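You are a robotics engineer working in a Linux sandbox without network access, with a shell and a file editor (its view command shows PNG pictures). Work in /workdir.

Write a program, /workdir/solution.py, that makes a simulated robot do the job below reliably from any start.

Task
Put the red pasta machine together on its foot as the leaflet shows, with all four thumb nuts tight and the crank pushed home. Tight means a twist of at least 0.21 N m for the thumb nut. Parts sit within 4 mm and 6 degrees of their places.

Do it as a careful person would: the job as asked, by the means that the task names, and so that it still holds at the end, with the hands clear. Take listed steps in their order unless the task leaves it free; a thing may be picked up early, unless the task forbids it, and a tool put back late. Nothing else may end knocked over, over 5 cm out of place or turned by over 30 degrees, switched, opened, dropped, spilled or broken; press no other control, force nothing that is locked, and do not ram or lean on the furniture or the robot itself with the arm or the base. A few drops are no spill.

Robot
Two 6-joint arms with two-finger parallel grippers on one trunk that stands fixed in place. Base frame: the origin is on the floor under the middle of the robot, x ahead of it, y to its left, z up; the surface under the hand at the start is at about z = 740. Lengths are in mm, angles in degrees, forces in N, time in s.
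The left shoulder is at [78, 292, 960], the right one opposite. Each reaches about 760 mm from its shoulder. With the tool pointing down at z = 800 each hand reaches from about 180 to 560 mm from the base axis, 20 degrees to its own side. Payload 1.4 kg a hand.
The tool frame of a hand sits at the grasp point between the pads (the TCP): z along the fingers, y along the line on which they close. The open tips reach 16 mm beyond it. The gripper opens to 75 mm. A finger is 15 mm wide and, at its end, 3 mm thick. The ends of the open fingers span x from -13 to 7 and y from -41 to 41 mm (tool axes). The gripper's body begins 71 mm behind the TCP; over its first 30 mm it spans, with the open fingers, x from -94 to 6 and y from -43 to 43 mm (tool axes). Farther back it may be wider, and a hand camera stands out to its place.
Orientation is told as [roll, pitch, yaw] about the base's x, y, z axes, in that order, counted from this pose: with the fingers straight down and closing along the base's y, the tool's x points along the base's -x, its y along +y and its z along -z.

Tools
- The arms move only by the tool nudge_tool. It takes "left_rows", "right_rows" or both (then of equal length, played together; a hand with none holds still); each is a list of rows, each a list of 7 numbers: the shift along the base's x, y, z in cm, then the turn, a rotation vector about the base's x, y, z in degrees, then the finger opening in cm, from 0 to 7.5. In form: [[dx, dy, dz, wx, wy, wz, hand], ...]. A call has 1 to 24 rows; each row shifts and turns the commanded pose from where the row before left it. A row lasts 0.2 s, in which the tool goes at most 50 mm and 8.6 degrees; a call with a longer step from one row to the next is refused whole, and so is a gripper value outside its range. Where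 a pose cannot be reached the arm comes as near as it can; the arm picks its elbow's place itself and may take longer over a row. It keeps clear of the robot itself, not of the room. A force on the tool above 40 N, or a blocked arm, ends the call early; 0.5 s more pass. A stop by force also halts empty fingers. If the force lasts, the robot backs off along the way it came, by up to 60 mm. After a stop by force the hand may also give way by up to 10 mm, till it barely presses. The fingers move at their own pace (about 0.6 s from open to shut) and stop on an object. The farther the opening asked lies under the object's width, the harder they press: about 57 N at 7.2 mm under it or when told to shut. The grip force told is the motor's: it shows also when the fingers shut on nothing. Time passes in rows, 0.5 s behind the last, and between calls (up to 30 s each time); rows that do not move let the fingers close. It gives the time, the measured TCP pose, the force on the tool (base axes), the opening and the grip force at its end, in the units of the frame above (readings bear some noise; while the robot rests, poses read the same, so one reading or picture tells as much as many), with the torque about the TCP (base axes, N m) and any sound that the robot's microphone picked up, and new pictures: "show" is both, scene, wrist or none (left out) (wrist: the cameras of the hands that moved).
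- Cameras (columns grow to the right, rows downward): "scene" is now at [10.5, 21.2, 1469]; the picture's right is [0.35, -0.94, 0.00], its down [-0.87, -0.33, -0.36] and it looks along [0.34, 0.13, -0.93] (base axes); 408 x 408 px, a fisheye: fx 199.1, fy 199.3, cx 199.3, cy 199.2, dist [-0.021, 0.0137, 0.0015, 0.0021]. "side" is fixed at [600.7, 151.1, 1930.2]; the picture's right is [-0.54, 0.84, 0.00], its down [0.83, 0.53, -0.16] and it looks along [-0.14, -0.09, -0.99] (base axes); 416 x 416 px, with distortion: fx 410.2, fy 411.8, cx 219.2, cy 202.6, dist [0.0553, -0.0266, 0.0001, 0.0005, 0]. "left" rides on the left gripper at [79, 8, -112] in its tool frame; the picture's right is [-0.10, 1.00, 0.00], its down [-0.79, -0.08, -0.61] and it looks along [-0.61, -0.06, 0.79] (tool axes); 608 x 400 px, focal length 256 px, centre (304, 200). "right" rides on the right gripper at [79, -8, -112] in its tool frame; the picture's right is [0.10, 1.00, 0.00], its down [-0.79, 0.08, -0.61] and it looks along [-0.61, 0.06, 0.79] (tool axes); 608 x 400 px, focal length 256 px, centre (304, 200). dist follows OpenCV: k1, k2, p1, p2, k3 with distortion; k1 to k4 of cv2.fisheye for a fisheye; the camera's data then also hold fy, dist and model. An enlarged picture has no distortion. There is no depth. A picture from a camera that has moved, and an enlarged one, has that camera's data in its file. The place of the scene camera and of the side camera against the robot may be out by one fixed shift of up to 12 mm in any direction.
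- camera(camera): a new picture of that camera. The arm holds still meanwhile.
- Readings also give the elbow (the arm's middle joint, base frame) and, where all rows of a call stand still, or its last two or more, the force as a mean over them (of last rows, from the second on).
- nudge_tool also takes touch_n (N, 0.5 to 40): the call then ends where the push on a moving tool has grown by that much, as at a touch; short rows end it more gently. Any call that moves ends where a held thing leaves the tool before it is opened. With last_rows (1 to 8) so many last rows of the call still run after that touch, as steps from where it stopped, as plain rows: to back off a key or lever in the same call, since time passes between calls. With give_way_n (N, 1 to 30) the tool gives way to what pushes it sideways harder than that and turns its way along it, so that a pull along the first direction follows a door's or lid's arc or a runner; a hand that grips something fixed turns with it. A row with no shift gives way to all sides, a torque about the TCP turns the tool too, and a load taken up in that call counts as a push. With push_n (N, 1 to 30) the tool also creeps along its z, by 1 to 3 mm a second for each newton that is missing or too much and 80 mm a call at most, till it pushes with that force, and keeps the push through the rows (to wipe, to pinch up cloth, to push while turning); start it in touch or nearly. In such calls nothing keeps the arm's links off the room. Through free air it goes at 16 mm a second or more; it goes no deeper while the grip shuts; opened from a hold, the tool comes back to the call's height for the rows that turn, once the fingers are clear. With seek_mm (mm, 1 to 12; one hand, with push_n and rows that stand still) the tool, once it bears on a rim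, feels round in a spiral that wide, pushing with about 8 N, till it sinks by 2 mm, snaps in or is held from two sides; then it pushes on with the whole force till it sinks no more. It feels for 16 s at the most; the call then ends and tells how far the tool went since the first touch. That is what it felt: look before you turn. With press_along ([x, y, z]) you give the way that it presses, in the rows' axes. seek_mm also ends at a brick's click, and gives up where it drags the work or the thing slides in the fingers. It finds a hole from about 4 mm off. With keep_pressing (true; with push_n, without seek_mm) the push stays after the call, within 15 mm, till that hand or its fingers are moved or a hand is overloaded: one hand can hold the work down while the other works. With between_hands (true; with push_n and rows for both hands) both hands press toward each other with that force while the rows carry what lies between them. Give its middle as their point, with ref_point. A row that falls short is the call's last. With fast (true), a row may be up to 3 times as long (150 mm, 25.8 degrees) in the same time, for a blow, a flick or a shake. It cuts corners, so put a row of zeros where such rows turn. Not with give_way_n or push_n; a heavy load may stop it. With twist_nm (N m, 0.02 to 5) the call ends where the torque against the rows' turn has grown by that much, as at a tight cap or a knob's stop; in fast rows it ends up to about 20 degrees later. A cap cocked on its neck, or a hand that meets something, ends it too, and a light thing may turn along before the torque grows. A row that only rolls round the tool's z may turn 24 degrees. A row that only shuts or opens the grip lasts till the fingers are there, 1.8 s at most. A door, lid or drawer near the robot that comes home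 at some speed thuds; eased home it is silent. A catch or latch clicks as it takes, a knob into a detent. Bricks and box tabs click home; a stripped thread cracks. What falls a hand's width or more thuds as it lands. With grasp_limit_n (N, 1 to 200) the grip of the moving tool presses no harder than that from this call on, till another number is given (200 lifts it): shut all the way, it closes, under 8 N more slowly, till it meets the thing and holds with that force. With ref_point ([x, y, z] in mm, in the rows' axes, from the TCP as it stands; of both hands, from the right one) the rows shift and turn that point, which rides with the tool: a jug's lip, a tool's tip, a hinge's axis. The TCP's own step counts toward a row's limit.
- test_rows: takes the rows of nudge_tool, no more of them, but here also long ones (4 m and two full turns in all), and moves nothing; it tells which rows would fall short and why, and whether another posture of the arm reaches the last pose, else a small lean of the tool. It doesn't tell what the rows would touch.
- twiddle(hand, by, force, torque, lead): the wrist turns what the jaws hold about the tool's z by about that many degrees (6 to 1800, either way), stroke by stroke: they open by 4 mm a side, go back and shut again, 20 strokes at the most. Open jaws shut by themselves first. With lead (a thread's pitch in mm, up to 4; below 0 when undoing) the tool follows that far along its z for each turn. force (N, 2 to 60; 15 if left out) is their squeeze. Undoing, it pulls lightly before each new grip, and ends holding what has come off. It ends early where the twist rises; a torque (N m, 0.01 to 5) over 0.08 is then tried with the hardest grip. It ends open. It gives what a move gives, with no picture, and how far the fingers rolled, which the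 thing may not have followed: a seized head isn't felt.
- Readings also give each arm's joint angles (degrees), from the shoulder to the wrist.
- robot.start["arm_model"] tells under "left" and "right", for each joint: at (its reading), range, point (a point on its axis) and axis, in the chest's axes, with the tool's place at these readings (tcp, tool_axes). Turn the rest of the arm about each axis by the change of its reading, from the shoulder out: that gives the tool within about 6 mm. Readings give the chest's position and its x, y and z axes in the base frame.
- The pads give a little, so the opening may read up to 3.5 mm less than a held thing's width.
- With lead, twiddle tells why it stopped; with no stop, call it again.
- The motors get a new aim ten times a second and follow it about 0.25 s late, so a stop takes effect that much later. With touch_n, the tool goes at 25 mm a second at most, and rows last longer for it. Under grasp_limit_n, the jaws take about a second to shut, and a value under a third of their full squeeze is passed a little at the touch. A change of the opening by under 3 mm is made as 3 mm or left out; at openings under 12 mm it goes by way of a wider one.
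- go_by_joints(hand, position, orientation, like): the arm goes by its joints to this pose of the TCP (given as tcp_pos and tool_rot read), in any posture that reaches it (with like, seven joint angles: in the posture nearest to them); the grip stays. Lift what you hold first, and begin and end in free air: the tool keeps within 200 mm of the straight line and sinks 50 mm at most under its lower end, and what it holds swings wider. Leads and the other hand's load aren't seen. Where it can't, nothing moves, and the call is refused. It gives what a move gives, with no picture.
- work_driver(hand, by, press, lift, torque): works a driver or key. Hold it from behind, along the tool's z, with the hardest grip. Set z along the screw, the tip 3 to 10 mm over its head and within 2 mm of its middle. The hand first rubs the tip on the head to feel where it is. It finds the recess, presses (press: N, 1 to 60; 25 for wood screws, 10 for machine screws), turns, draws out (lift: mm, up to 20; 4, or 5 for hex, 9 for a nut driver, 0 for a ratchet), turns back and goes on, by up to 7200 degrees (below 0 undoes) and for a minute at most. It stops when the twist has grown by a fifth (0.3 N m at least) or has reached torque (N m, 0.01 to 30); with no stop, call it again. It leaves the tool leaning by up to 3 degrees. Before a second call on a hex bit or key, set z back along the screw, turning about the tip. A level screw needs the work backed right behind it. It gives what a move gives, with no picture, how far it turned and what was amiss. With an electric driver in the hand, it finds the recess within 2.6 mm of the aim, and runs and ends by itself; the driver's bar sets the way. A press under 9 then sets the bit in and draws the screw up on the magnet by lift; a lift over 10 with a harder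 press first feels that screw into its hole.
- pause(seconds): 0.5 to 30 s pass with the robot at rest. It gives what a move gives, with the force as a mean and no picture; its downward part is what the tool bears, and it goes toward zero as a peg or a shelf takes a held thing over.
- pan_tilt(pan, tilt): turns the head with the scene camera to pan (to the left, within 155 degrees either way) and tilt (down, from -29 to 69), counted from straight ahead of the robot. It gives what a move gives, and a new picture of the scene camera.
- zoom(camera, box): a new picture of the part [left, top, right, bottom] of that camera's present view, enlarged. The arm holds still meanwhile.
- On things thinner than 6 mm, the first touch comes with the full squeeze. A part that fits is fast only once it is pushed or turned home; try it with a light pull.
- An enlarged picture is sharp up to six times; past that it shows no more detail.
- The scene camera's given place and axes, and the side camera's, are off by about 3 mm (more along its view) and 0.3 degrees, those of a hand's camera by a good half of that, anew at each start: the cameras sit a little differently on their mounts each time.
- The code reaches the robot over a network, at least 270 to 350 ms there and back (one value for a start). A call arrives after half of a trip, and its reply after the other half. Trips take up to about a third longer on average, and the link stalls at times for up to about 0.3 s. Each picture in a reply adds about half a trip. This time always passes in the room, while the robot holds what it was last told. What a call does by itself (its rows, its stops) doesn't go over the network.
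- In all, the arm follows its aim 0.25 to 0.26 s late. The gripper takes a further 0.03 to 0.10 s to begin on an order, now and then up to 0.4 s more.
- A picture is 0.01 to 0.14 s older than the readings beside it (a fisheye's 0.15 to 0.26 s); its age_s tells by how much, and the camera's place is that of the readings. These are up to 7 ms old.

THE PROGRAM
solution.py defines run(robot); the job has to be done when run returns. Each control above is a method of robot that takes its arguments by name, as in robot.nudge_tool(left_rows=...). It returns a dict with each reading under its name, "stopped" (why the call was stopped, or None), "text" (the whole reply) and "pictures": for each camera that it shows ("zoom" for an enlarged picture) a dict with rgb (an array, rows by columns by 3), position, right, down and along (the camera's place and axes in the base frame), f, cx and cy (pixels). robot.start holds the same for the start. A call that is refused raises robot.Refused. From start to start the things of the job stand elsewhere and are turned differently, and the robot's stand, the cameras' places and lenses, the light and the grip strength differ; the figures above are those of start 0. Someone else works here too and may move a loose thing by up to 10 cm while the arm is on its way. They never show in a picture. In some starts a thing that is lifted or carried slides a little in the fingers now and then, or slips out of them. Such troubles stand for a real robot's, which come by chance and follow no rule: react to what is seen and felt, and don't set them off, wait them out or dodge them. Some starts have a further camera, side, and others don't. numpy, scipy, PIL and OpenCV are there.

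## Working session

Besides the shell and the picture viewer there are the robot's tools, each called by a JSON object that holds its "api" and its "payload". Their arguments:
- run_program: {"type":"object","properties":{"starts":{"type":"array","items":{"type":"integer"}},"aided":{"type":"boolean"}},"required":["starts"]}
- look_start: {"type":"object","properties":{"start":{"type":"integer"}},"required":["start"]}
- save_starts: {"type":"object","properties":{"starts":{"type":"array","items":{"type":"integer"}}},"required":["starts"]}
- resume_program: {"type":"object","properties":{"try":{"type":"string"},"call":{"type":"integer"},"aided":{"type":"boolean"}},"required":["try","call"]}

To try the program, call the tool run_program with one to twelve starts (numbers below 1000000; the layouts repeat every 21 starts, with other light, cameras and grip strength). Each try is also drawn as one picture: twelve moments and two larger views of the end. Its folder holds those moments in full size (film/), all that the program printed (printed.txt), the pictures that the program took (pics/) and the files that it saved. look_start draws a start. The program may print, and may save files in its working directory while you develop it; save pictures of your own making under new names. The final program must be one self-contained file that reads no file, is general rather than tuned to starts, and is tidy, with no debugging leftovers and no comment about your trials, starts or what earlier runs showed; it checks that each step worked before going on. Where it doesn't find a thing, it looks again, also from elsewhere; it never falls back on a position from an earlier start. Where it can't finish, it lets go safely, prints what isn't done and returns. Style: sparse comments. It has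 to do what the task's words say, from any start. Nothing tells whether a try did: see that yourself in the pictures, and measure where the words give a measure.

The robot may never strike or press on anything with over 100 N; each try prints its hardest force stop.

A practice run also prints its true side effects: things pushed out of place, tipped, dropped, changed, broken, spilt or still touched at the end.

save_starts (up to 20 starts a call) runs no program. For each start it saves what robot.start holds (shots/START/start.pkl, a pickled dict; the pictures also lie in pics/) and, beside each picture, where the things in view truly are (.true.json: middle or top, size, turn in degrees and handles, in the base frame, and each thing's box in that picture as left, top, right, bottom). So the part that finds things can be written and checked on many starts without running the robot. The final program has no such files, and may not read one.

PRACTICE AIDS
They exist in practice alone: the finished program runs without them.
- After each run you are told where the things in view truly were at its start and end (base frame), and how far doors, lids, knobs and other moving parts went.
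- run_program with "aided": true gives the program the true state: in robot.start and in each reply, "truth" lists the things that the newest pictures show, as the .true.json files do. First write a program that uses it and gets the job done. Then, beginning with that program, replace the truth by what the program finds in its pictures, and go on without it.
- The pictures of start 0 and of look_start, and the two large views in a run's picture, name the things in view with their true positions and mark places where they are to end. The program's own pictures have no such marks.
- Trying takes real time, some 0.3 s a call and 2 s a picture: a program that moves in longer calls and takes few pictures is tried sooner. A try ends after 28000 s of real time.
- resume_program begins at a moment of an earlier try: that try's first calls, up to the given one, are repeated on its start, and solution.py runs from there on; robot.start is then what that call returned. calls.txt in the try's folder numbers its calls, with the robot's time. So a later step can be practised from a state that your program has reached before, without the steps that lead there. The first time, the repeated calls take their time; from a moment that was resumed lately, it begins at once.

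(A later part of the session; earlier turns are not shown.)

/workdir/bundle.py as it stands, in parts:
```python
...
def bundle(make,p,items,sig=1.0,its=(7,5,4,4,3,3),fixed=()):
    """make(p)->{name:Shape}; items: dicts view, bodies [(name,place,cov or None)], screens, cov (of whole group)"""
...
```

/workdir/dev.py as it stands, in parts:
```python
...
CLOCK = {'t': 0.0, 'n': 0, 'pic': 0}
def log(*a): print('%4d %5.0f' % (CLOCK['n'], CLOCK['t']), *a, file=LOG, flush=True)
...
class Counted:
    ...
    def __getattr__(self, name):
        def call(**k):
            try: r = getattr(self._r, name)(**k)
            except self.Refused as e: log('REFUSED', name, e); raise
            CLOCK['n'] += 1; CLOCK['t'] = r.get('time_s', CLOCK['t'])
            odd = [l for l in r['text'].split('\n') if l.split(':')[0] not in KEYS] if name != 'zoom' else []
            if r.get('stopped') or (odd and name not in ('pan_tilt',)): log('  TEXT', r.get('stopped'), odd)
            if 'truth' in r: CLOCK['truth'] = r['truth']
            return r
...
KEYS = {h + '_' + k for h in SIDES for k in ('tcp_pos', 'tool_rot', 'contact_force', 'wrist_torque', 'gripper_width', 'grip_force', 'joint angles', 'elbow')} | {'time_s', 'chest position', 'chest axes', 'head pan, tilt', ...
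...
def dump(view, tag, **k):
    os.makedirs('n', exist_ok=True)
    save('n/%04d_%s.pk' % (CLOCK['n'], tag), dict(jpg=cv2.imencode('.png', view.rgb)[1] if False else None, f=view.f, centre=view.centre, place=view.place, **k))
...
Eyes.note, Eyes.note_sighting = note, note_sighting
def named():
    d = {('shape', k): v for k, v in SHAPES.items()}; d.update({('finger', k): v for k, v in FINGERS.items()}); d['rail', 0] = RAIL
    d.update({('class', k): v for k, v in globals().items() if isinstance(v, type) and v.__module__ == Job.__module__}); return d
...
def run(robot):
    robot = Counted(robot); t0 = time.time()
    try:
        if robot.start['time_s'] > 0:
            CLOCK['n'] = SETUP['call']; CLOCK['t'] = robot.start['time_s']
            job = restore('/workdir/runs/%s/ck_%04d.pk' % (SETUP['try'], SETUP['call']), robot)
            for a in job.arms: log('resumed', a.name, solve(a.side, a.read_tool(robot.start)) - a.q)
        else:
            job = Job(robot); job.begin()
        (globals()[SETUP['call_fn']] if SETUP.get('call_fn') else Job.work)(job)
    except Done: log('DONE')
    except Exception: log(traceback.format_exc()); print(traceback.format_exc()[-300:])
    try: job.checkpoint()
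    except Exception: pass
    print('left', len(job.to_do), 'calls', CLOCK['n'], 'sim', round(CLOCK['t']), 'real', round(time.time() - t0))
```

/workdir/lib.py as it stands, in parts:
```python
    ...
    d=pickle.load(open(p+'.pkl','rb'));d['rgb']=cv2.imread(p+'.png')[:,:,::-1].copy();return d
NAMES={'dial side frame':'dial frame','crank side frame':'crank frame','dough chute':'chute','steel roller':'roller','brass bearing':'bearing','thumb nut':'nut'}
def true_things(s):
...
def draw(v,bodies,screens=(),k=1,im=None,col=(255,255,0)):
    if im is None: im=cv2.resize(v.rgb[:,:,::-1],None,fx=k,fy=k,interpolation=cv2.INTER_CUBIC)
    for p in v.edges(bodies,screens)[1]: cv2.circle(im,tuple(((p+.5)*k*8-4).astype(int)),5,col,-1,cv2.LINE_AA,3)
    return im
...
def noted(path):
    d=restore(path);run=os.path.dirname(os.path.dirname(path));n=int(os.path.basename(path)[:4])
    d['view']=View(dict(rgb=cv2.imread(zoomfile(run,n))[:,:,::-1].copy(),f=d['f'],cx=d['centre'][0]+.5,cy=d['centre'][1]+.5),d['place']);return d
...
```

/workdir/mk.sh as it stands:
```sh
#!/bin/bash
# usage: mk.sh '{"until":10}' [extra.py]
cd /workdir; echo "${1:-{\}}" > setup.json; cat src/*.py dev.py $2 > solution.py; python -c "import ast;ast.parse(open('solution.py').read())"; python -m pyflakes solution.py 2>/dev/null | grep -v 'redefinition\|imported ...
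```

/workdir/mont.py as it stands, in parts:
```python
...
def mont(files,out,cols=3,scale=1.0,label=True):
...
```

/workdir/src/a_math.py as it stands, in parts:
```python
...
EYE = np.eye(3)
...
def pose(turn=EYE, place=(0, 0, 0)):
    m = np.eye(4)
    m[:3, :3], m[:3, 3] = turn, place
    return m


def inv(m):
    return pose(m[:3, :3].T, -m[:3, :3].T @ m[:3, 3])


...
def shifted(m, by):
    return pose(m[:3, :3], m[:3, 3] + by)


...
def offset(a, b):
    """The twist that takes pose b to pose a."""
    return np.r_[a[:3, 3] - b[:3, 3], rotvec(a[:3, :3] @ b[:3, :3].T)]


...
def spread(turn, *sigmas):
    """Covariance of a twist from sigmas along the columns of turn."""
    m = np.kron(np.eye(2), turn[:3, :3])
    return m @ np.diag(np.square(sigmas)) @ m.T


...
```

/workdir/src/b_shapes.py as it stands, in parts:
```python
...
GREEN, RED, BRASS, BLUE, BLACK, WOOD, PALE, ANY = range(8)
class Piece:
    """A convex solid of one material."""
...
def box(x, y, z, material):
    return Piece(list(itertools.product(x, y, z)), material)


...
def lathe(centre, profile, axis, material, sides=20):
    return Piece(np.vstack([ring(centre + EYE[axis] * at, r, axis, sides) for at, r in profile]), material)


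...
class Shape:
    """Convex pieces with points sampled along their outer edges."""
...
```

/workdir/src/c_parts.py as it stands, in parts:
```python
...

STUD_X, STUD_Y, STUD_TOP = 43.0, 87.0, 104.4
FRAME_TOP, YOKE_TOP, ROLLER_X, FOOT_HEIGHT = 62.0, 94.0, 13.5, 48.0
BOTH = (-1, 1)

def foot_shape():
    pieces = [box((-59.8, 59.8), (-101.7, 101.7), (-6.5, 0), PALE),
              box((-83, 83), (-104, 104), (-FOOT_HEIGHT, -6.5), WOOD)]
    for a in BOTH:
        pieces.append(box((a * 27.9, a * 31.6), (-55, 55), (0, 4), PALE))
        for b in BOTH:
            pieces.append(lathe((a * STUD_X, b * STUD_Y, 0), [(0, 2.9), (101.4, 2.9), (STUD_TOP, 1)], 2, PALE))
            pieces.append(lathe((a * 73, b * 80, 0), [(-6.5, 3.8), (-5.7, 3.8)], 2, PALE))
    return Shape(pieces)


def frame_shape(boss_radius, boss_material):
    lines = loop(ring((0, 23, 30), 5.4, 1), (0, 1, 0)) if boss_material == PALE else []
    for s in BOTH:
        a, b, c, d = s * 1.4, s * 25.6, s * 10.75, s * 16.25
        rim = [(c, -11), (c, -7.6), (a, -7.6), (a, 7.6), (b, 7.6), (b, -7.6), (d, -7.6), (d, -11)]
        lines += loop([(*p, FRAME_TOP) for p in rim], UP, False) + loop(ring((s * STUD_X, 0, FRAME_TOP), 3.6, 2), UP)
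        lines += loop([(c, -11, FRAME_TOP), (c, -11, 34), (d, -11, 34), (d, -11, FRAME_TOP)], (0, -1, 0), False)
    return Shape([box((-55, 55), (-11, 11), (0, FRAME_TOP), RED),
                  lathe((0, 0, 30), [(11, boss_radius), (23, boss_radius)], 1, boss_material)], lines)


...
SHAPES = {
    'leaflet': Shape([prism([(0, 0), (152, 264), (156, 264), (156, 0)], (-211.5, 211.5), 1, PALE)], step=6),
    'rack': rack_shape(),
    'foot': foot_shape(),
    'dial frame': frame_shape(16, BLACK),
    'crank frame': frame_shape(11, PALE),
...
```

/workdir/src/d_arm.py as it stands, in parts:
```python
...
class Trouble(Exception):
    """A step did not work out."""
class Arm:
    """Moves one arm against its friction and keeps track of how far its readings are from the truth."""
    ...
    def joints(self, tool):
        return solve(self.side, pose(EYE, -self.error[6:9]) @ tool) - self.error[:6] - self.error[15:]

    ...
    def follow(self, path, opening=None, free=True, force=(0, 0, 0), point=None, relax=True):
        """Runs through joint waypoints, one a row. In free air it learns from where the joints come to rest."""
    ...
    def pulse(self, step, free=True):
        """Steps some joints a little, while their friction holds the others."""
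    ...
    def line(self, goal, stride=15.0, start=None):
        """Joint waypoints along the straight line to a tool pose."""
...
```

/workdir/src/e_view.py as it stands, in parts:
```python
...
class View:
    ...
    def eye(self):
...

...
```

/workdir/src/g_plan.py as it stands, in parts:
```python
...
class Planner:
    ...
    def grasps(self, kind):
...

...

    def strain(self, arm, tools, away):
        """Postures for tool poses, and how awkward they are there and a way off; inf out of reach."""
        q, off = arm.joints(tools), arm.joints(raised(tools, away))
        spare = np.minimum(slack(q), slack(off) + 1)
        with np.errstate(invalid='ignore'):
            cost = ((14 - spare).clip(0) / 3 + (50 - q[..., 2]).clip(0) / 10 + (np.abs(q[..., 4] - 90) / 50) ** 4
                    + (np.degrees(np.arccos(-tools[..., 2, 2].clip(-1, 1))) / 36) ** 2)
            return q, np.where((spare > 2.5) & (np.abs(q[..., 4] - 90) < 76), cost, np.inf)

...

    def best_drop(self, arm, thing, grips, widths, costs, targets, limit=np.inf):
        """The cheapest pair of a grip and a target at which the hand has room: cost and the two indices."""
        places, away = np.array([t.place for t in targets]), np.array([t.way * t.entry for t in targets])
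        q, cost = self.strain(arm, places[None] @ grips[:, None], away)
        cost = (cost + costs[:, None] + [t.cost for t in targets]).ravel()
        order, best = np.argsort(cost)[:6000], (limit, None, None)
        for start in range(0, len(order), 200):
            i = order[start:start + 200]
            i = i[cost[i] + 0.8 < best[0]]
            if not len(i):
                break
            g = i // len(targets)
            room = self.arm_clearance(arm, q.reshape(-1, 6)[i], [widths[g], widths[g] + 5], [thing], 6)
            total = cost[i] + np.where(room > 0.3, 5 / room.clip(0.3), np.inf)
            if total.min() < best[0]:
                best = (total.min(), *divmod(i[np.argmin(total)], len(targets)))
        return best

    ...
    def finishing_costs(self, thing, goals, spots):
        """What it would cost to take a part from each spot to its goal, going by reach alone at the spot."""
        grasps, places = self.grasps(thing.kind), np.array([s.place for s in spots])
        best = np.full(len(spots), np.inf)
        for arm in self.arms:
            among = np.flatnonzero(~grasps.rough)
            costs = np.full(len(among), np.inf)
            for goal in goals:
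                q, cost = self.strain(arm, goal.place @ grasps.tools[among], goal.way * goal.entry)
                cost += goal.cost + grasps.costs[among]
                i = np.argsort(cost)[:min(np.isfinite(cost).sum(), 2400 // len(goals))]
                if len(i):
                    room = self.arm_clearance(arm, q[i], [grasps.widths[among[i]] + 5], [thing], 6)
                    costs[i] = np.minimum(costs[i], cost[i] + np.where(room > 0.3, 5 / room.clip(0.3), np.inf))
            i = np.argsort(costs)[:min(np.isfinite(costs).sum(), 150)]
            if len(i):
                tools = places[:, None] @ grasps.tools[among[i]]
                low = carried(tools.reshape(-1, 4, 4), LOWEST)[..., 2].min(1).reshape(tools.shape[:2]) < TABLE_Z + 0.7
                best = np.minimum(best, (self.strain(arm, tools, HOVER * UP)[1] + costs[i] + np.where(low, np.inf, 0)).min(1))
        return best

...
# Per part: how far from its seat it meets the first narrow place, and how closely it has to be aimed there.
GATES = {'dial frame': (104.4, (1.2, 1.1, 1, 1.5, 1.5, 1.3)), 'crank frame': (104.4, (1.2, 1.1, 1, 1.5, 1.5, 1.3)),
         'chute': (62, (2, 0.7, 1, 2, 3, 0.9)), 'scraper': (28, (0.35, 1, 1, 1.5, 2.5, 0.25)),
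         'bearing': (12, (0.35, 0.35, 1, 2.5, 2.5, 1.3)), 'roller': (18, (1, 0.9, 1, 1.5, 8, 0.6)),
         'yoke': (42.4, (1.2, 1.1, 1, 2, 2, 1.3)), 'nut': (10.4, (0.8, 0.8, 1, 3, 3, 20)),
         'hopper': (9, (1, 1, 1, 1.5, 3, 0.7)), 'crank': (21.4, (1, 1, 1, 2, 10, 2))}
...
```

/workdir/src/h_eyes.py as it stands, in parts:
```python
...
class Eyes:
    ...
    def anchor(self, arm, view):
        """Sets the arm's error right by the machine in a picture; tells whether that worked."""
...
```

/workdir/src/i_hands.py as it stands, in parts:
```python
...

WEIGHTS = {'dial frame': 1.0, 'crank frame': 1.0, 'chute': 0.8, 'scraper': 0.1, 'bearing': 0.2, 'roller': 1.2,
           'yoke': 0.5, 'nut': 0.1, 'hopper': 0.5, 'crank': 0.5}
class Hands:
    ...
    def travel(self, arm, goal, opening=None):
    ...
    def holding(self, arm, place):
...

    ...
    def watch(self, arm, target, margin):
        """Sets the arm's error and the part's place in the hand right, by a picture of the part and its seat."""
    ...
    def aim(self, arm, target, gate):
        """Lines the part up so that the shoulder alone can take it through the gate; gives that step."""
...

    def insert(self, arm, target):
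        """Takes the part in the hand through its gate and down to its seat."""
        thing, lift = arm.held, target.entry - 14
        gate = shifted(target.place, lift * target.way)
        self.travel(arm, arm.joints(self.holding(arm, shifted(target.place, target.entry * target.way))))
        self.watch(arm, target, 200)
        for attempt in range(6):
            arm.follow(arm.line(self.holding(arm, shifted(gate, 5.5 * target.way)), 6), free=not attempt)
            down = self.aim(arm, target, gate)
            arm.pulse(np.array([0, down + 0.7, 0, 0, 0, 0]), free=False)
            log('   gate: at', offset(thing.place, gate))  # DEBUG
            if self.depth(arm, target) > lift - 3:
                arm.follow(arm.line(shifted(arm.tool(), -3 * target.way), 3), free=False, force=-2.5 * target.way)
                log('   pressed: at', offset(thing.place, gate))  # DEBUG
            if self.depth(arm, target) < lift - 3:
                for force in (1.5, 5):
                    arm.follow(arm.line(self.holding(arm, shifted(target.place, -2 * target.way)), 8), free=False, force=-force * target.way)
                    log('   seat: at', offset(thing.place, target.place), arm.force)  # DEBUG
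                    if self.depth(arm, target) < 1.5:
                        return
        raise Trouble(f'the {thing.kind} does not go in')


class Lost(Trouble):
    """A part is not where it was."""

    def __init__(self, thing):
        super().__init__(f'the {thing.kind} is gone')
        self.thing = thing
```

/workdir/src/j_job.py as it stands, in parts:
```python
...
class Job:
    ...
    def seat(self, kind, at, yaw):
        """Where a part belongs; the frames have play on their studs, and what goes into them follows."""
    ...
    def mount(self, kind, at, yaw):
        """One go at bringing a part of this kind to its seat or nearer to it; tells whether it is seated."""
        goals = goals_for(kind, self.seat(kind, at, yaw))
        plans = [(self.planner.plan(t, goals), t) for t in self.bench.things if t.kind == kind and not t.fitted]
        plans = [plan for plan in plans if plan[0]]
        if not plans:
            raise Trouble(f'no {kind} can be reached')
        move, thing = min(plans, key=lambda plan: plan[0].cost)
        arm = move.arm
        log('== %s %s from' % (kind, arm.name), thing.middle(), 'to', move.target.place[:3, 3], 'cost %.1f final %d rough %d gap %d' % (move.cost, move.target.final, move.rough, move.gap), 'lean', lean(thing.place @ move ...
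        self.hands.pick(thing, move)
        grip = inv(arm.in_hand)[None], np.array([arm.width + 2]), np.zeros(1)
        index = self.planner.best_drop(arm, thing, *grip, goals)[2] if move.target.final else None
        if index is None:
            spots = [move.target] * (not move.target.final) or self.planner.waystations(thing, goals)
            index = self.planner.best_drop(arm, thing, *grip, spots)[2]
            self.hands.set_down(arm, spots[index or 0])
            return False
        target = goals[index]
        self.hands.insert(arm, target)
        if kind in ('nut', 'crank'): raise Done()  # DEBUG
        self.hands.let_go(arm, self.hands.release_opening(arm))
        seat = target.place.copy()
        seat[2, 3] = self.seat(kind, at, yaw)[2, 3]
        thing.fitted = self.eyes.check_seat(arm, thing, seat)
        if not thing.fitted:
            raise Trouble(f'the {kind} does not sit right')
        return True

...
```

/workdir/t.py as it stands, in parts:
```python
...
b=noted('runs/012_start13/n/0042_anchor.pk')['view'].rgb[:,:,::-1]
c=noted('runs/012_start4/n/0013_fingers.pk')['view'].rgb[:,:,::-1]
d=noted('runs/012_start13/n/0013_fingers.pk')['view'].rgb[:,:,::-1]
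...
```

View /workdir/v/a.png

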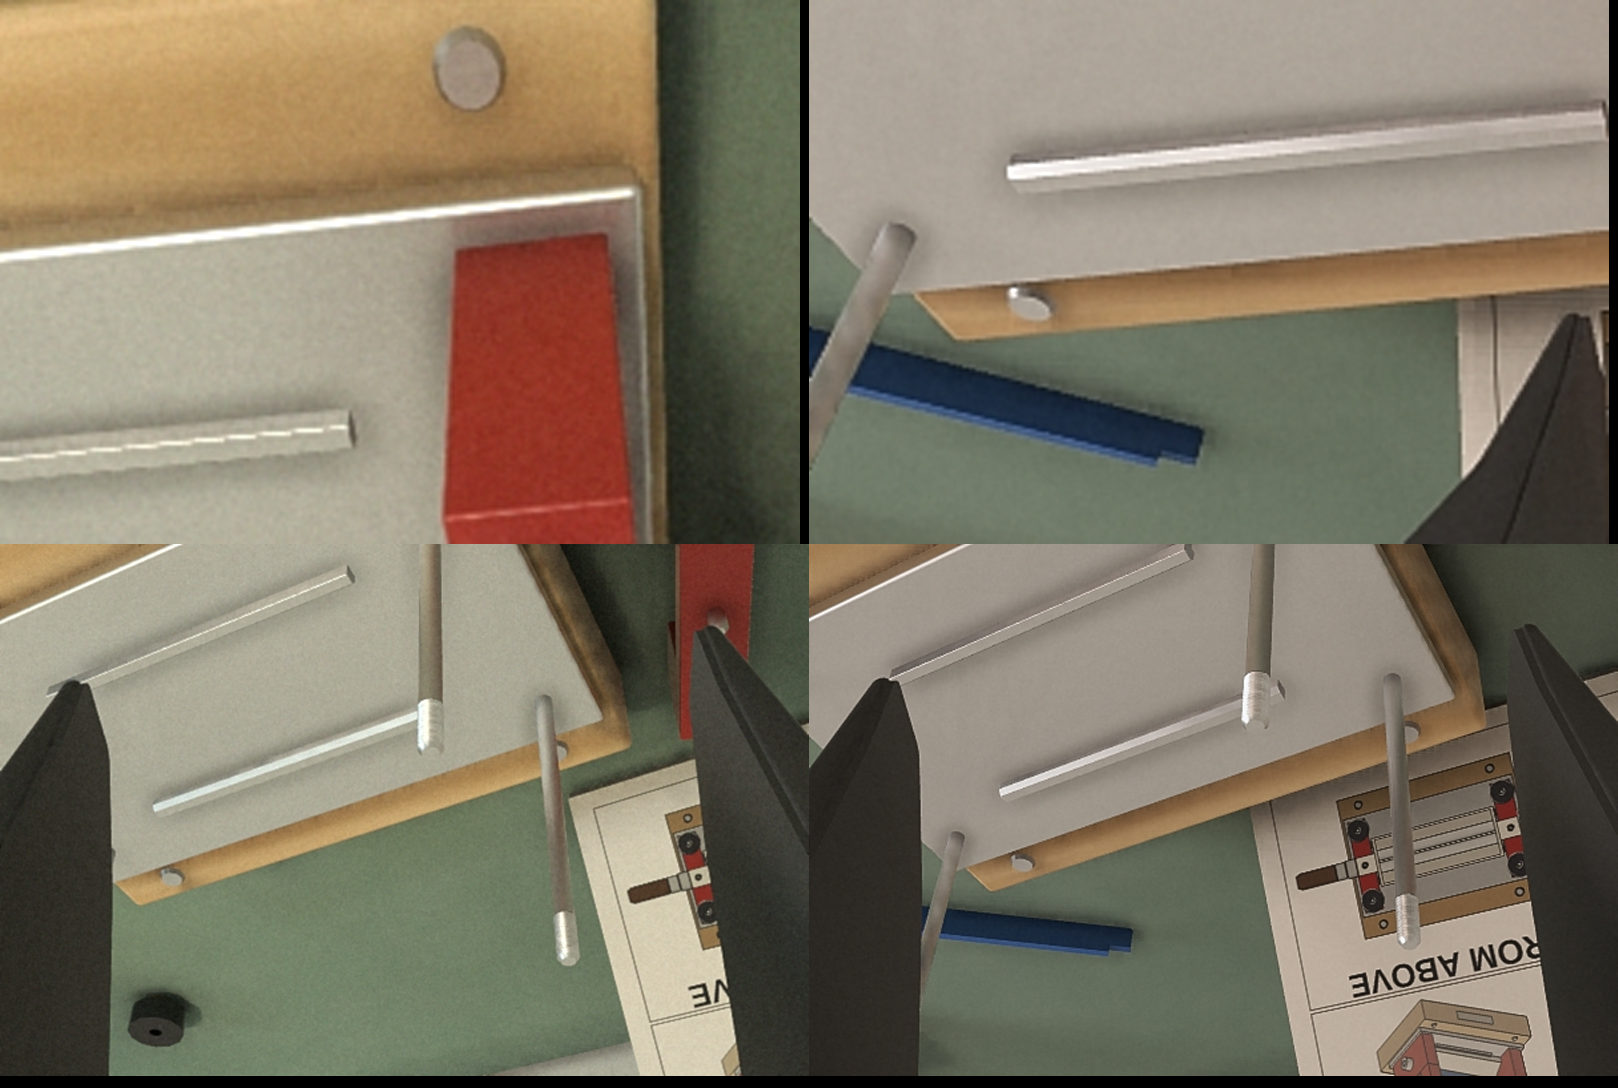

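```bash
cd /workdir; export OMP_NUM_THREADS=1; cat > b1.py <<'E'
from bundle import *
def slab(x,y,lo,hi,c,m): return Piece([(a*(x-i),b*(y-i),z) for a in BOTH for b in BOTH for z,i in ((lo,0),(hi-c,0),(hi,c))],m)
def make(p):
    g=type('P',(),p)
    pieces = [slab(g.px,g.py,-g.pt,0,g.pc,PALE), box((-g.wx, g.wx), (-g.wy, g.wy), (-48, -g.pt), WOOD)];lines=[]
    for a in BOTH:
        pieces.append(box((a * g.r0, a * g.r1), (-g.ry, g.ry), (0, g.rh), PALE))
        for b in BOTH:
            pieces.append(lathe((a * g.sx, b * g.sy, 0), [(0, g.sr), (g.st-g.sc, g.sr), (g.st, g.sr-g.sc)], 2, PALE))
            pieces.append(lathe((a * g.bx, b * g.by, 0), [(-g.pt, g.br), (-g.pt+g.bh, g.br)], 2, PALE))
    return {'foot':Shape(pieces,lines),'dial frame':SHAPES['dial frame']}
p=dict(px=60,py=102.5,pt=8,pc=1,wx=84,wy=105,r0=27.5,r1=30.8,ry=55,rh=float(sys.argv[1]),sx=43,sy=87.5,sr=2.9,st=104,sc=1.2,bx=74,by=81,br=4,bh=2)
items=[]
for f in sorted(glob.glob('runs/012*/n/*anchor.pk')):
    d=noted(f);B=[('foot',d['motion']@d['bodies'][0][1],None)];scr=d['screens']
    if os.path.exists(f.replace('anchor','seat')):
        foot=B[0][1];B.append(('dial frame',foot@pose(EYE,(0,87,0)),spread(EYE,.4,.4,float(sys.argv[2]),.01,.01,.4)));scr=[s for s in scr if s[0] is not SHAPES['dial frame']]
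    items.append(dict(view=d['view'],bodies=B,screens=scr,f=f))
for f in sorted(glob.glob('runs/012*/n/*fingers.pk')):
    d=noted(f);a=noted(f.replace('13_fingers','14_anchor'));v=d['view'];M=a['view'].place@inv(v.place);v.place=a['view'].place
    items.append(dict(view=v,bodies=[('foot',a['motion']@a['bodies'][0][1],None)],screens=a['screens'],f=f))
print(len(items));S=bundle(make,p,items,2,(9,7,5,4,3,3,3),fixed=('sx','sc','pc'))
print([offset(inv(it['bodies'][0][1])@it['bodies'][1][1],np.eye(4)) for it in items if len(it['bodies'])>1])
mont([draw(it['view'],[(S[n],pl) for n,pl,_ in it['bodies']],it['screens'],1.35) for it in items if len(it['bodies'])>1]+[draw(it['view'],[(S[n],pl) for n,pl,_ in it['bodies']],it['screens'],1.35) for it in items[-2:]],'v/a.png',2)
E
python b1.py 4 3 | tail -4 & python b1.py 3 0.01 | tail -4; wait
```

```text
3 q 0.801 px=60.12 py=102.93 pt=10.04 wx=85.26 wy=105.30 r0=27.22 r1=30.68 ry=55.85 rh=1.67 sy=87.47 sr=2.86 st=103.73 bx=73.52 by=80.57 br=3.82 bh=3.46
3 q 0.800 px=60.13 py=102.88 pt=10.04 wx=85.24 wy=105.30 r0=27.21 r1=30.67 ry=55.85 rh=1.69 sy=87.46 sr=2.86 st=103.71 bx=73.50 by=80.56 br=3.82 bh=3.47
sig px=0.03 py=0.05 pt=0.05 wx=0.05 wy=0.05 r0=0.02 r1=0.02 ry=0.07 rh=0.03 sy=0.05 sr=0.01 st=0.08 bx=0.07 by=0.07 br=0.04 bh=0.09
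[array([-0.95, 88.17, -0.01,  0.  , -0.  ,  0.17]), array([-0.09, 87.23, -0.  , -0.  , -0.  ,  0.64])]
3 q 0.805 px=59.95 py=102.54 pt=9.69 wx=84.96 wy=105.22 r0=27.32 r1=30.87 ry=56.09 rh=1.13 sy=87.57 sr=2.86 st=102.85 bx=73.25 by=80.61 br=3.86 bh=3.23
3 q 0.804 px=59.96 py=102.55 pt=9.69 wx=84.97 wy=105.23 r0=27.36 r1=30.91 ry=56.12 rh=1.08 sy=87.57 sr=2.87 st=102.77 bx=73.26 by=80.61 br=3.85 bh=3.23
sig px=0.04 py=0.06 pt=0.04 wx=0.06 wy=0.06 r0=0.02 r1=0.02 ry=0.07 rh=0.03 sy=0.05 sr=0.01 st=0.10 bx=0.07 by=0.07 br=0.04 bh=0.09
[array([ 0.1 , 88.15, -2.09, -0.  , -0.  ,  0.05]), array([ 0.89, 87.2 , -3.06, -0.  , -0.  ,  0.39])]
```

```bash
cd /workdir; export OMP_NUM_THREADS=1; sed -i 's/slab(g.px,g.py,-g.pt,0,g.pc,PALE)/slab(g.px,g.py,-g.pt,g.pz,g.pc,PALE)/; s/(0, g.rh), PALE)/(-3, g.rh), PALE)/; s/\[(0, g.sr), (g.st/[(-3, g.sr), (g.st/; s/p=dict(px=60,/p=dict(pz=0,px=60,/; s/fixed=(.sx.,.sc.,.pc.)/fixed=eval(sys.argv[3])/' b1.py; python b1.py 4 0.01 "('sc','rh','pz')" | tail -4 ; cp v/a.png v/b.png; python b1.py 4 0.01 "('sc',)" | tail -4; wait
```

```text
3 q 0.817 px=59.90 py=101.89 pt=8.65 pc=-0.21 wx=84.92 wy=105.00 r0=26.89 r1=30.67 ry=55.54 sx=43.25 sy=87.07 sr=2.85 st=105.17 bx=73.41 by=80.18 br=3.88 bh=3.19
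3 q 0.817 px=59.90 py=101.92 pt=8.71 pc=-0.19 wx=84.94 wy=105.02 r0=26.90 r1=30.57 ry=55.60 sx=43.25 sy=87.08 sr=2.84 st=105.17 bx=73.40 by=80.19 br=3.88 bh=3.22
sig px=0.05 py=0.09 pt=0.04 pc=0.02 wx=0.08 wy=0.09 r0=0.03 r1=0.03 ry=0.07 sx=0.04 sy=0.08 sr=0.01 st=0.10 bx=0.08 by=0.09 br=0.04 bh=0.09
[array([-0.26, 87.81, -0.  ,  0.  , -0.  ,  0.38]), array([ 0.8 , 86.92, -0.  , -0.  ,  0.  ,  0.85])]
3 q 0.822 pz=-1.24 px=59.92 py=103.03 pt=10.39 pc=-0.03 wx=85.33 wy=106.07 r0=27.29 r1=31.21 ry=56.48 rh=0.96 sx=43.39 sy=88.05 sr=2.88 st=103.57 bx=73.86 by=81.11 br=3.85 bh=3.08
3 q 0.822 pz=-1.26 px=59.86 py=102.97 pt=10.45 pc=-0.02 wx=85.26 wy=106.01 r0=27.26 r1=31.17 ry=56.40 rh=0.94 sx=43.37 sy=87.98 sr=2.88 st=103.51 bx=73.79 by=81.05 br=3.85 bh=3.10
sig pz=0.16 px=0.06 py=0.11 pt=0.17 pc=0.02 wx=0.10 wy=0.12 r0=0.03 r1=0.04 ry=0.09 rh=0.16 sx=0.05 sy=0.10 sr=0.01 st=0.14 bx=0.10 by=0.10 br=0.04 bh=0.10
[array([-1.76, 88.67,  0.01, -0.  , -0.  ,  0.21]), array([-1.05, 87.84, -0.  , -0.  , -0.  ,  0.76])]
```

View /workdir/v/b.png

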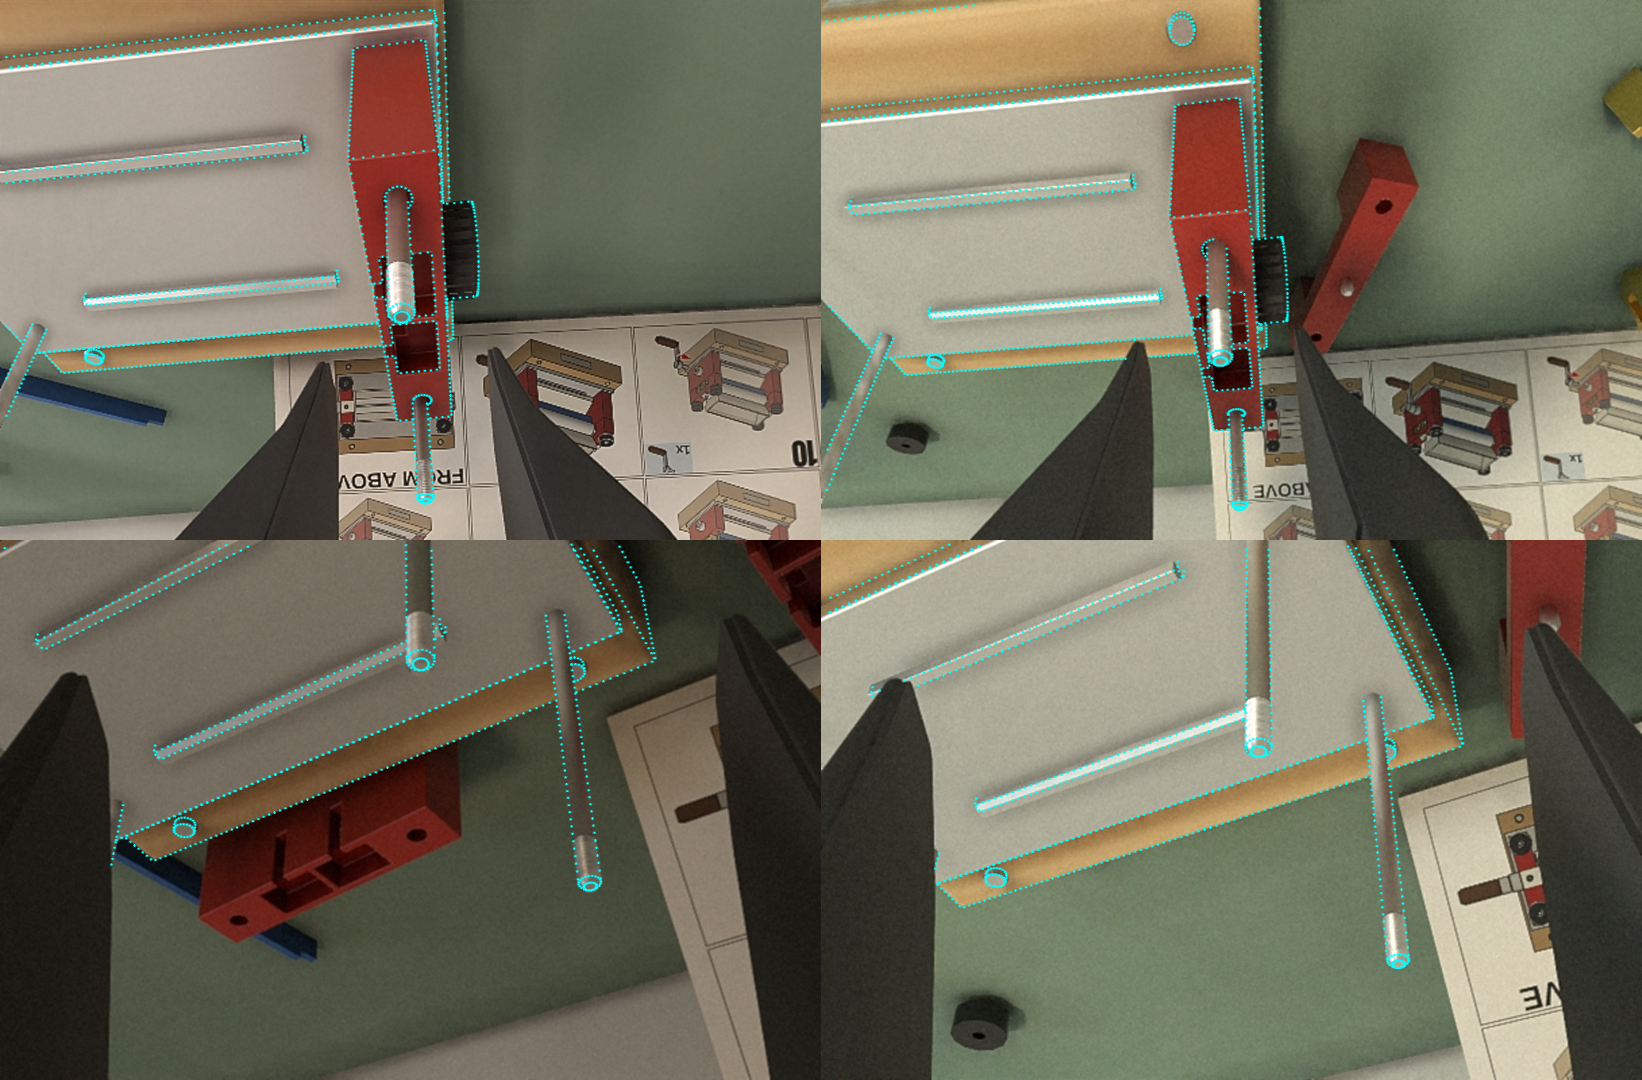

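```bash
cd /workdir; grep -v TEXT runs/012_start1/log.txt | cut -c1-170 | sed -n '2p;10,60p' | grep -v '^ *File\|^    '| head -42
```

```text
  11    10 == dial frame left from [541.6  148.44 770.81] to [333.  -55.2 740. ] cost 10.2 final 0 rough 0 gap 9 lean 18 18 pinch [30.  0. 47.] [-0. -1. -0.]
  19    40   travel left 16 rows; miss [-0.16  0.23 -0.99 -0.3  -0.13 -0.34] [ 6.25 -0.36  3.17] bias [-0.02 -0.26  0.08  0.07 -0.12  0.08]
  20    40      spot [(array([-0.24, -2.41,  0.62, -0.64, -0.26, -0.01]), 'agree 0.93 q 0.88 shown 0.82')]
  22    43      spot [(array([ 0.44, -2.21, -0.15, -0.08, -0.03, -0.1 ]), 'agree 0.91 q 0.87 shown 0.73')]
  23    45      pulse [ 0.    0.    0.   -0.65 -0.96 -0.12] got [-0.    0.02 -0.09 -0.19 -0.61 -0.07]
  23    45    at 14 miss in tool [ 1.96  0.57  0.14  0.18 -0.05 -0.19]
  24    47    at 0 miss in tool [ 1.05  0.37  0.01  0.17  0.25 -0.19]
  25    48    width 22.0 of 22.0
  27    50      load [ 0.56 -0.68  0.57 -0.12 -0.02 -0.25] q 0.86 n 1379
  29    60   travel left 36 rows; miss [ 0.08  0.37 -0.37 -0.26  0.57  0.2 ] [ 2.21 -0.74 -1.41] bias [-0.04 -0.68  0.2  -0.16 -0.26 -0.01]
  30    60      load [-0.17 -0.12 -0.24 -0.   -0.37  0.04] q 0.87 n 1380
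  32    65    set down at [-2.68  3.48  3.9   0.45  0.73  0.06]
  34    69 CHECKPOINT 19
  34    69 == dial frame left from [327.71 -46.77 771.  ] to [520.11  88.7  788.  ] cost 5.2 final 1 rough 0 gap 9 lean 27 27 pinch [16.  0. 54.] [0. 1. 0.]
  36    77   travel left 30 rows; miss [-0.16 -0.27 -0.16 -0.05 -0.76 -0.1 ] [ 0.02 -1.74  2.28] bias [-0.02 -0.61  0.31 -0.35 -0.12  0.07]
  37    77      spot [(array([ 1.94,  5.18,  2.83, -0.16, -0.51, -0.14]), 'agree 0.92 q 0.86 shown 0.74')]
  39    80      spot [(array([ 1.33,  0.15,  0.3 , -0.06,  0.23,  0.24]), 'agree 0.92 q 0.87 shown 0.81')]
  40    82      pulse [-0.94  0.    0.    0.   -1.17 -0.65] got [-0.95  0.03 -0.06  0.05 -1.12 -0.66]
  40    82    at 14 miss in tool [-0.74  0.32 -0.96  0.1   1.07 -0.16]
  42    86      pulse [-0.73  0.    0.   -0.22 -2.17 -0.81] got [-0.77  0.08 -0.1  -0.37 -2.05 -0.79]
  42    86    at 0 miss in tool [-1.38 -0.72  0.01  0.46  2.26 -0.22]
  43    87    width 21.7 of 22.0
  45    89      load [-0.38  0.08  0.24  0.54  0.37  0.03] q 0.86 n 1603
  46    94   travel left 17 rows; miss [ 0.08  4.   -6.08  4.65  0.16 -0.21] [-4.06  1.74 -9.38] bias [-0.07 -0.77  0.34 -0.63 -0.01  0.03]
  47    94      anchor [3.11 0.62 1.97 0.88 0.84 0.08] q 0.84 n 989
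  47    94      load [-0.19 -0.1  -0.08 -0.11 -0.09  0.01] q 0.88 n 969
  47    94 Traceback (most recent call last):
<run_path>.Trouble: out of reach

  47    94 CHECKPOINT 19
```

```bash
cd /workdir; export OMP_NUM_THREADS=1; cat > ed.py <<'E'
def sub(f,a,b,n=1):
    f='/workdir/'+(f if '/' in f or '.' in f else [x for x in __import__('glob').glob('src/%s*.py'%f,root_dir='/workdir')][0])
    s=open(f).read(); assert a in s,(f,a); open(f,'w').write(s.replace(a,b,n))
def cut(f,a,b,new):
    """replace from a up to (not including) b"""
    f='/workdir/'+(f if '/' in f or '.' in f else [x for x in __import__('glob').glob('src/%s*.py'%f,root_dir='/workdir')][0])
    s=open(f).read(); i=s.index(a); j=s.index(b,i+1) if b else len(s); open(f,'w').write(s[:i]+new+s[j:])
E
python - <<'E'
from ed import *
sub('c','43.0, 87.0, 104.4','43.0, 87.0, 105.0')
cut('c','def foot_shape','def frame_shape','''def foot_shape():
    pieces = [box((-60, 60), (-102, 102), (-8, 0), PALE), box((-85, 85), (-105, 105), (-FOOT_HEIGHT, -8), WOOD)]
    for a in BOTH:
        pieces.append(box((a * 27, a * 30.7), (-55.4, 55.4), (0, 4), PALE))
        for b in BOTH:
            stud = [(0, 2.85), (STUD_TOP - 1.2, 2.85), (STUD_TOP, 1.7)]
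            pieces += [lathe((a * STUD_X, b * STUD_Y, 0), stud, 2, PALE),
                       lathe((a * 73.3, b * 80, 0), [(-8, 3.9), (-5.4, 3.9)], 2, PALE)]
    return Shape(pieces)


''')
sub('g',"(104.4, (1.2","(105, (1.0",2);sub('g',"(42.4, (1.2","(43, (1.0");sub('g',"(10.4,","(11,")
sub('g','def strain(self, arm, tools, away):','def strain(self, arm, tools, away, elbow=30):')
sub('g','''return q, np.where((spare > 2.5) & (np.abs(q[..., 4] - 90) < 76), cost, np.inf)''','''return q, np.where((spare > 2.5) & (np.abs(q[..., 4] - 90) < 76) & (q[..., 2] > elbow), cost, np.inf)''')
sub('g','def best_drop(self, arm, thing, grips, widths, costs, targets, limit=np.inf):','def best_drop(self, arm, thing, grips, widths, costs, targets, limit=np.inf, elbow=46):')
sub('g','places[None] @ grips[:, None], away)','places[None] @ grips[:, None], away, elbow)')
sub('g','goal.place @ grasps.tools[among], goal.way * goal.entry)','goal.place @ grasps.tools[among], goal.way * goal.entry, 48)')
sub('j','*grip, goals)[2]','*grip, goals, elbow=35)[2]');sub('j','*grip, spots)[2]','*grip, spots, elbow=30)[2]')
cut('i','    def insert(','class Lost','''    def sink(self, arm, target):
        """Lowers the part stage by stage, pressing harder where it sticks; tells whether it has come to its seat."""
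        force, stage = 1.0, 10
        while force < 8:
            depth = self.depth(arm, target)
            goal = shifted(target.place, max(depth - stage, -3) * target.way)
            arm.follow(arm.line(self.holding(arm, goal), 3 + stage / 5), free=False, force=-force * target.way)
            log('   sink: at', offset(arm.held.place, target.place), 'force', force, arm.force)  # DEBUG
            if self.depth(arm, target) < 1.5:
                return True
            if depth - self.depth(arm, target) > stage / 2:
                stage = 35
            else:
                force, stage = force + 3, 6
        return False

    def insert(self, arm, target):
        """Takes the part in the hand through its gate and down to its seat."""
        thing, lift = arm.held, target.entry - 14
        gate = shifted(target.place, lift * target.way)
        self.travel(arm, arm.joints(self.holding(arm, shifted(target.place, target.entry * target.way))))
        self.watch(arm, target, 200)
        for attempt in range(6):
            arm.follow(arm.line(self.holding(arm, shifted(gate, 6 * target.way)), 6), free=not attempt)
            down = self.aim(arm, target, gate)
            arm.pulse(np.array([0, down + 0.7, 0, 0, 0, 0]), free=False)
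            log('   gate: at', offset(thing.place, gate))  # DEBUG
            if self.sink(arm, target):
                return
            self.watch(arm, target, 22)
            log('   stuck at', offset(thing.place, gate))  # DEBUG
            if self.depth(arm, target) < 2:
                return
        raise Trouble(f'the {thing.kind} does not go in')


''')
sub('dev.py',"if l.split(':')[0] not in KEYS]","if l.split(':')[0] not in KEYS and 'joints allow' not in l]")
sub('dev.py',"def named():",'''_send = Arm.send
def send(self, aims, *a, **k):
    q0 = self.q
    try: _send(self, aims, *a, **k)
    finally:
        import inspect; fr = inspect.currentframe().f_back
        with open('moves.pk', 'ab') as f: pickle.dump(dict(n=CLOCK['n'], side=self.side, q0=q0, aims=np.array(aims), q=self.q, by=fr.f_code.co_name, free=fr.f_locals.get('free'), held=self.held.kind if self.held else None, in_hand=self.in_hand, force=self.force, error=self.error, stopped=self.stopped), f)
Arm.send = send
def named():''')
sub('i',"'dial frame': 1.0, 'crank frame': 1.0","'dial frame': 2.0, 'crank frame': 2.0")
sub('dev.py',"print(traceback.format_exc()[-300:])","print(traceback.format_exc().split('\\n')[-2][:100])")
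E
./mk.sh '{"until":8}'
```

```text
(no output)
```

{"api": "run_program", "payload": {"starts": [1,4,13,20]}}

```text
start 1: the program ran to its end; ended at 377 s after 206 calls; force stops 0; side effects: none; picture: runs/013_start1/film.png
truly, at the start (base frame, mm): dial side frame middle [535.0, 146.0, 771.0], turned 53.0 degrees; crank side frame middle [673.0, -126.0, 771.0], turned 91.0 degrees; dough chute middle [353.0, 65.0, 758.0], turned -5.0 degrees; scraper middle [420.0, -238.0, 755.0], turned -97.0 degrees; steel roller middle [300.0, -356.0, 758.0], turned 89.0 degrees; yoke middle [529.0, 265.0, 760.0], turned 98.0 degrees; scraper middle [490.0, -287.0, 753.0], turned -62.0 degrees; steel roller middle [373.0, -232.0, 760.0], turned -97.0 degrees; yoke middle [552.0, 345.0, 760.0], turned -66.0 degrees; brass bearing middle [375.0, 414.0, 755.0], turned -71.0 degrees; brass bearing middle [530.0, 468.0, 755.0], turned -51.0 degrees; brass bearing middle [315.0, 162.0, 755.0], turned -176.0 degrees; brass bearing middle [470.0, 420.0, 755.0], turned -119.0 degrees; hopper middle [373.0, 273.0, 758.0], turned -87.0 degrees; crank middle [431.0, -453.0, 750.0], turned -95.0 degrees; thumb nut middle [542.0, -163.0, 748.0], turned 79.0 degrees
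truly, at the end (base frame, mm): dial side frame middle [514.0, 93.0, 819.0], turned -90.0 degrees; crank side frame middle [514.0, -94.0, 819.0], turned -90.0 degrees; dough chute middle [515.0, -1.0, 806.0], turned -90.0 degrees; scraper middle [420.0, -238.0, 755.0], turned -97.0 degrees; steel roller middle [300.0, -356.0, 758.0], turned 89.0 degrees; yoke middle [529.0, 265.0, 760.0], turned 98.0 degrees; scraper middle [490.0, -287.0, 753.0], turned -62.0 degrees; steel roller middle [373.0, -232.0, 760.0], turned -97.0 degrees; yoke middle [552.0, 345.0, 760.0], turned -66.0 degrees; brass bearing middle [375.0, 414.0, 755.0], turned -71.0 degrees; brass bearing middle [530.0, 468.0, 755.0], turned -51.0 degrees; brass bearing middle [315.0, 162.0, 755.0], turned -176.0 degrees; brass bearing middle [470.0, 420.0, 755.0], turned -119.0 degrees; hopper middle [373.0, 273.0, 758.0], turned -87.0 degrees; crank middle [431.0, -453.0, 750.0], turned -95.0 degrees; thumb nut middle [542.0, -163.0, 748.0], turned 79.0 degrees
<run_path>.Trouble: the chute does not sit right
left 17 calls 206 sim 376 real 524

start 4: the program ran to its end; ended at 191 s after 105 calls; force stops 0; side effects: none; picture: runs/013_start4/film.png
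truly, at the start (base frame, mm): dial side frame middle [459.0, 165.0, 771.0], turned -177.0 degrees; crank side frame middle [563.0, -275.0, 771.0], turned -98.0 degrees; dough chute middle [349.0, 84.0, 758.0], turned 70.0 degrees; scraper middle [588.0, -173.0, 747.0], turned -29.0 degrees; steel roller middle [281.0, -128.0, 752.0], turned 92.0 degrees; yoke middle [465.0, 520.0, 760.0], turned 101.0 degrees; scraper middle [566.0, -415.0, 747.0], turned 6.0 degrees; steel roller middle [388.0, -250.0, 760.0], turned -90.0 degrees; yoke middle [561.0, 145.0, 760.0], turned 73.0 degrees; brass bearing middle [608.0, 325.0, 755.0], turned -67.0 degrees; brass bearing middle [479.0, 434.0, 755.0], turned -173.0 degrees; brass bearing middle [498.0, 265.0, 755.0], turned -33.0 degrees; brass bearing middle [531.0, 404.0, 755.0], turned 25.0 degrees; hopper middle [367.0, 366.0, 758.0], turned -83.0 degrees; crank middle [366.0, -426.0, 750.0], turned -77.0 degrees; thumb nut middle [571.0, -352.0, 748.0], turned 6.0 degrees
truly, at the end (base frame, mm): dial side frame middle [514.0, 94.0, 819.0], turned -90.0 degrees; crank side frame middle [515.0, -93.0, 819.0], turned -90.0 degrees; dough chute middle [379.0, 160.0, 758.0], turned 70.0 degrees; scraper middle [588.0, -173.0, 747.0], turned -29.0 degrees; steel roller middle [281.0, -128.0, 752.0], turned 92.0 degrees; yoke middle [465.0, 520.0, 760.0], turned 101.0 degrees; scraper middle [566.0, -415.0, 747.0], turned 6.0 degrees; steel roller middle [388.0, -250.0, 760.0], turned -90.0 degrees; yoke middle [561.0, 145.0, 760.0], turned 73.0 degrees; brass bearing middle [608.0, 325.0, 755.0], turned -67.0 degrees; brass bearing middle [479.0, 434.0, 755.0], turned -173.0 degrees; brass bearing middle [498.0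, 265.0, 755.0], turned -33.0 degrees; brass bearing middle [531.0, 404.0, 755.0], turned 25.0 degrees; hopper middle [367.0, 366.0, 758.0], turned -83.0 degrees; crank middle [366.0, -426.0, 750.0], turned -77.0 degrees; thumb nut middle [571.0, -352.0, 748.0], turned 6.0 degrees
<run_path>.Lost: the chute is gone
left 17 calls 105 sim 190 real 271

start 13: the program ran to its end; ended at 116 s after 63 calls; force stops 0; side effects: none; picture: runs/013_start13/film.png
truly, at the start (base frame, mm): dial side frame middle [517.0, 290.0, 771.0], turned -60.0 degrees; crank side frame middle [695.0, -206.0, 771.0], turned 178.0 degrees; dough chute middle [386.0, 119.0, 758.0], turned -83.0 degrees; scraper middle [641.0, -64.0, 747.0], turned -125.0 degrees; steel roller middle [311.0, -162.0, 760.0], turned -93.0 degrees; yoke middle [458.0, 604.0, 760.0], turned -53.0 degrees; scraper middle [497.0, -203.0, 753.0], turned -8.0 degrees; steel roller middle [364.0, -165.0, 760.0], turned -93.0 degrees; yoke middle [641.0, 576.0, 760.0], turned -79.0 degrees; brass bearing middle [399.0, 472.0, 755.0], turned -94.0 degrees; brass bearing middle [443.0, 379.0, 755.0], turned -48.0 degrees; brass bearing middle [300.0, 137.0, 755.0], turned -36.0 degrees; brass bearing middle [417.0, 343.0, 755.0], turned 93.0 degrees; hopper middle [323.0, 354.0, 758.0], turned 85.0 degrees; crank middle [431.0, -355.0, 750.0], turned -83.0 degrees; thumb nut middle [675.0, -336.0, 748.0], turned -56.0 degrees
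truly, at the end (base frame, mm): dial side frame middle [514.0, 194.0, 819.0], turned -90.0 degrees; crank side frame middle [695.0, -206.0, 771.0], turned 178.0 degrees; dough chute middle [386.0, 119.0, 758.0], turned -83.0 degrees; scraper middle [641.0, -64.0, 747.0], turned -125.0 degrees; steel roller middle [311.0, -162.0, 760.0], turned -93.0 degrees; yoke middle [458.0, 604.0, 760.0], turned -53.0 degrees; scraper middle [497.0, -203.0, 753.0], turned -8.0 degrees; steel roller middle [364.0, -165.0, 760.0], turned -93.0 degrees; yoke middle [641.0, 576.0, 760.0], turned -79.0 degrees; brass bearing middle [399.0, 472.0, 755.0], turned -94.0 degrees; brass bearing middle [443.0, 379.0, 755.0], turned -48.0 degrees; brass bearing middle [300.0, 137.0, 755.0], turned -36.0 degrees; brass bearing middle [417.0, 343.0, 755.0], turned 93.0 degrees; hopper middle [323.0, 354.0, 758.0], turned 85.0 degrees; crank middle [431.0, -355.0, 750.0], turned -83.0 degrees; thumb nut middle [675.0, -336.0, 748.0], turned -56.0 degrees
<run_path>.Trouble: the crank frame is not as it seemed
left 18 calls 63 sim 116 real 143

start 20: the program ran to its end; ended at 128 s after 70 calls; force stops 0; side effects: none; picture: runs/013_start20/film.png
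truly, at the start (base frame, mm): dial side frame middle [562.0, 214.0, 771.0], turned -82.0 degrees; crank side frame middle [625.0, 14.0, 771.0], turned 7.0 degrees; dough chute middle [363.0, 23.0, 758.0], turned -101.0 degrees; scraper middle [435.0, -200.0, 755.0], turned -90.0 degrees; steel roller middle [335.0, -200.0, 760.0], turned -90.0 degrees; yoke middle [511.0, 520.0, 760.0], turned -19.0 degrees; scraper middle [645.0, -82.0, 747.0], turned -168.0 degrees; steel roller middle [388.0, -200.0, 760.0], turned -90.0 degrees; yoke middle [323.0, 241.0, 760.0], turned -171.0 degrees; brass bearing middle [476.0, 401.0, 755.0], turned -71.0 degrees; brass bearing middle [602.0, 370.0, 755.0], turned 43.0 degrees; brass bearing middle [585.0, 442.0, 755.0], turned 105.0 degrees; brass bearing middle [350.0, 371.0, 755.0], turned -89.0 degrees; hopper middle [520.0, 308.0, 758.0], turned -178.0 degrees; crank middle [440.0, -401.0, 750.0], turned -91.0 degrees; thumb nut middle [531.0, -439.0, 748.0], turned -143.0 degrees
truly, at the end (base frame, mm): dial side frame middle [515.0, 144.0, 819.0], turned -90.0 degrees; crank side frame middle [625.0, 14.0, 771.0], turned 7.0 degrees; dough chute middle [363.0, 23.0, 758.0], turned -101.0 degrees; scraper middle [435.0, -200.0, 755.0], turned -90.0 degrees; steel roller middle [335.0, -200.0, 760.0], turned -90.0 degrees; yoke middle [511.0, 520.0, 760.0], turned -19.0 degrees; scraper middle [645.0, -82.0, 747.0], turned -168.0 degrees; steel roller middle [388.0, -200.0, 760.0], turned -90.0 degrees; yoke middle [323.0, 241.0, 760.0], turned -171.0 degrees; brass bearing middle [476.0, 401.0, 755.0], turned -71.0 degrees; brass bearing middle [602.0, 370.0, 755.0], turned 43.0 degrees; brass bearing middle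 [585.0, 442.0, 755.0], turned 105.0 degrees; brass bearing middle [350.0, 371.0, 755.0], turned -89.0 degrees; hopper middle [520.0, 308.0, 758.0], turned -178.0 degrees; crank middle [440.0, -401.0, 750.0], turned -91.0 degrees; thumb nut middle [662.0, -267.0, 748.0], turned -57.0 degrees
<run_path>.Lost: the crank frame is gone
left 18 calls 70 sim 127 real 165
```

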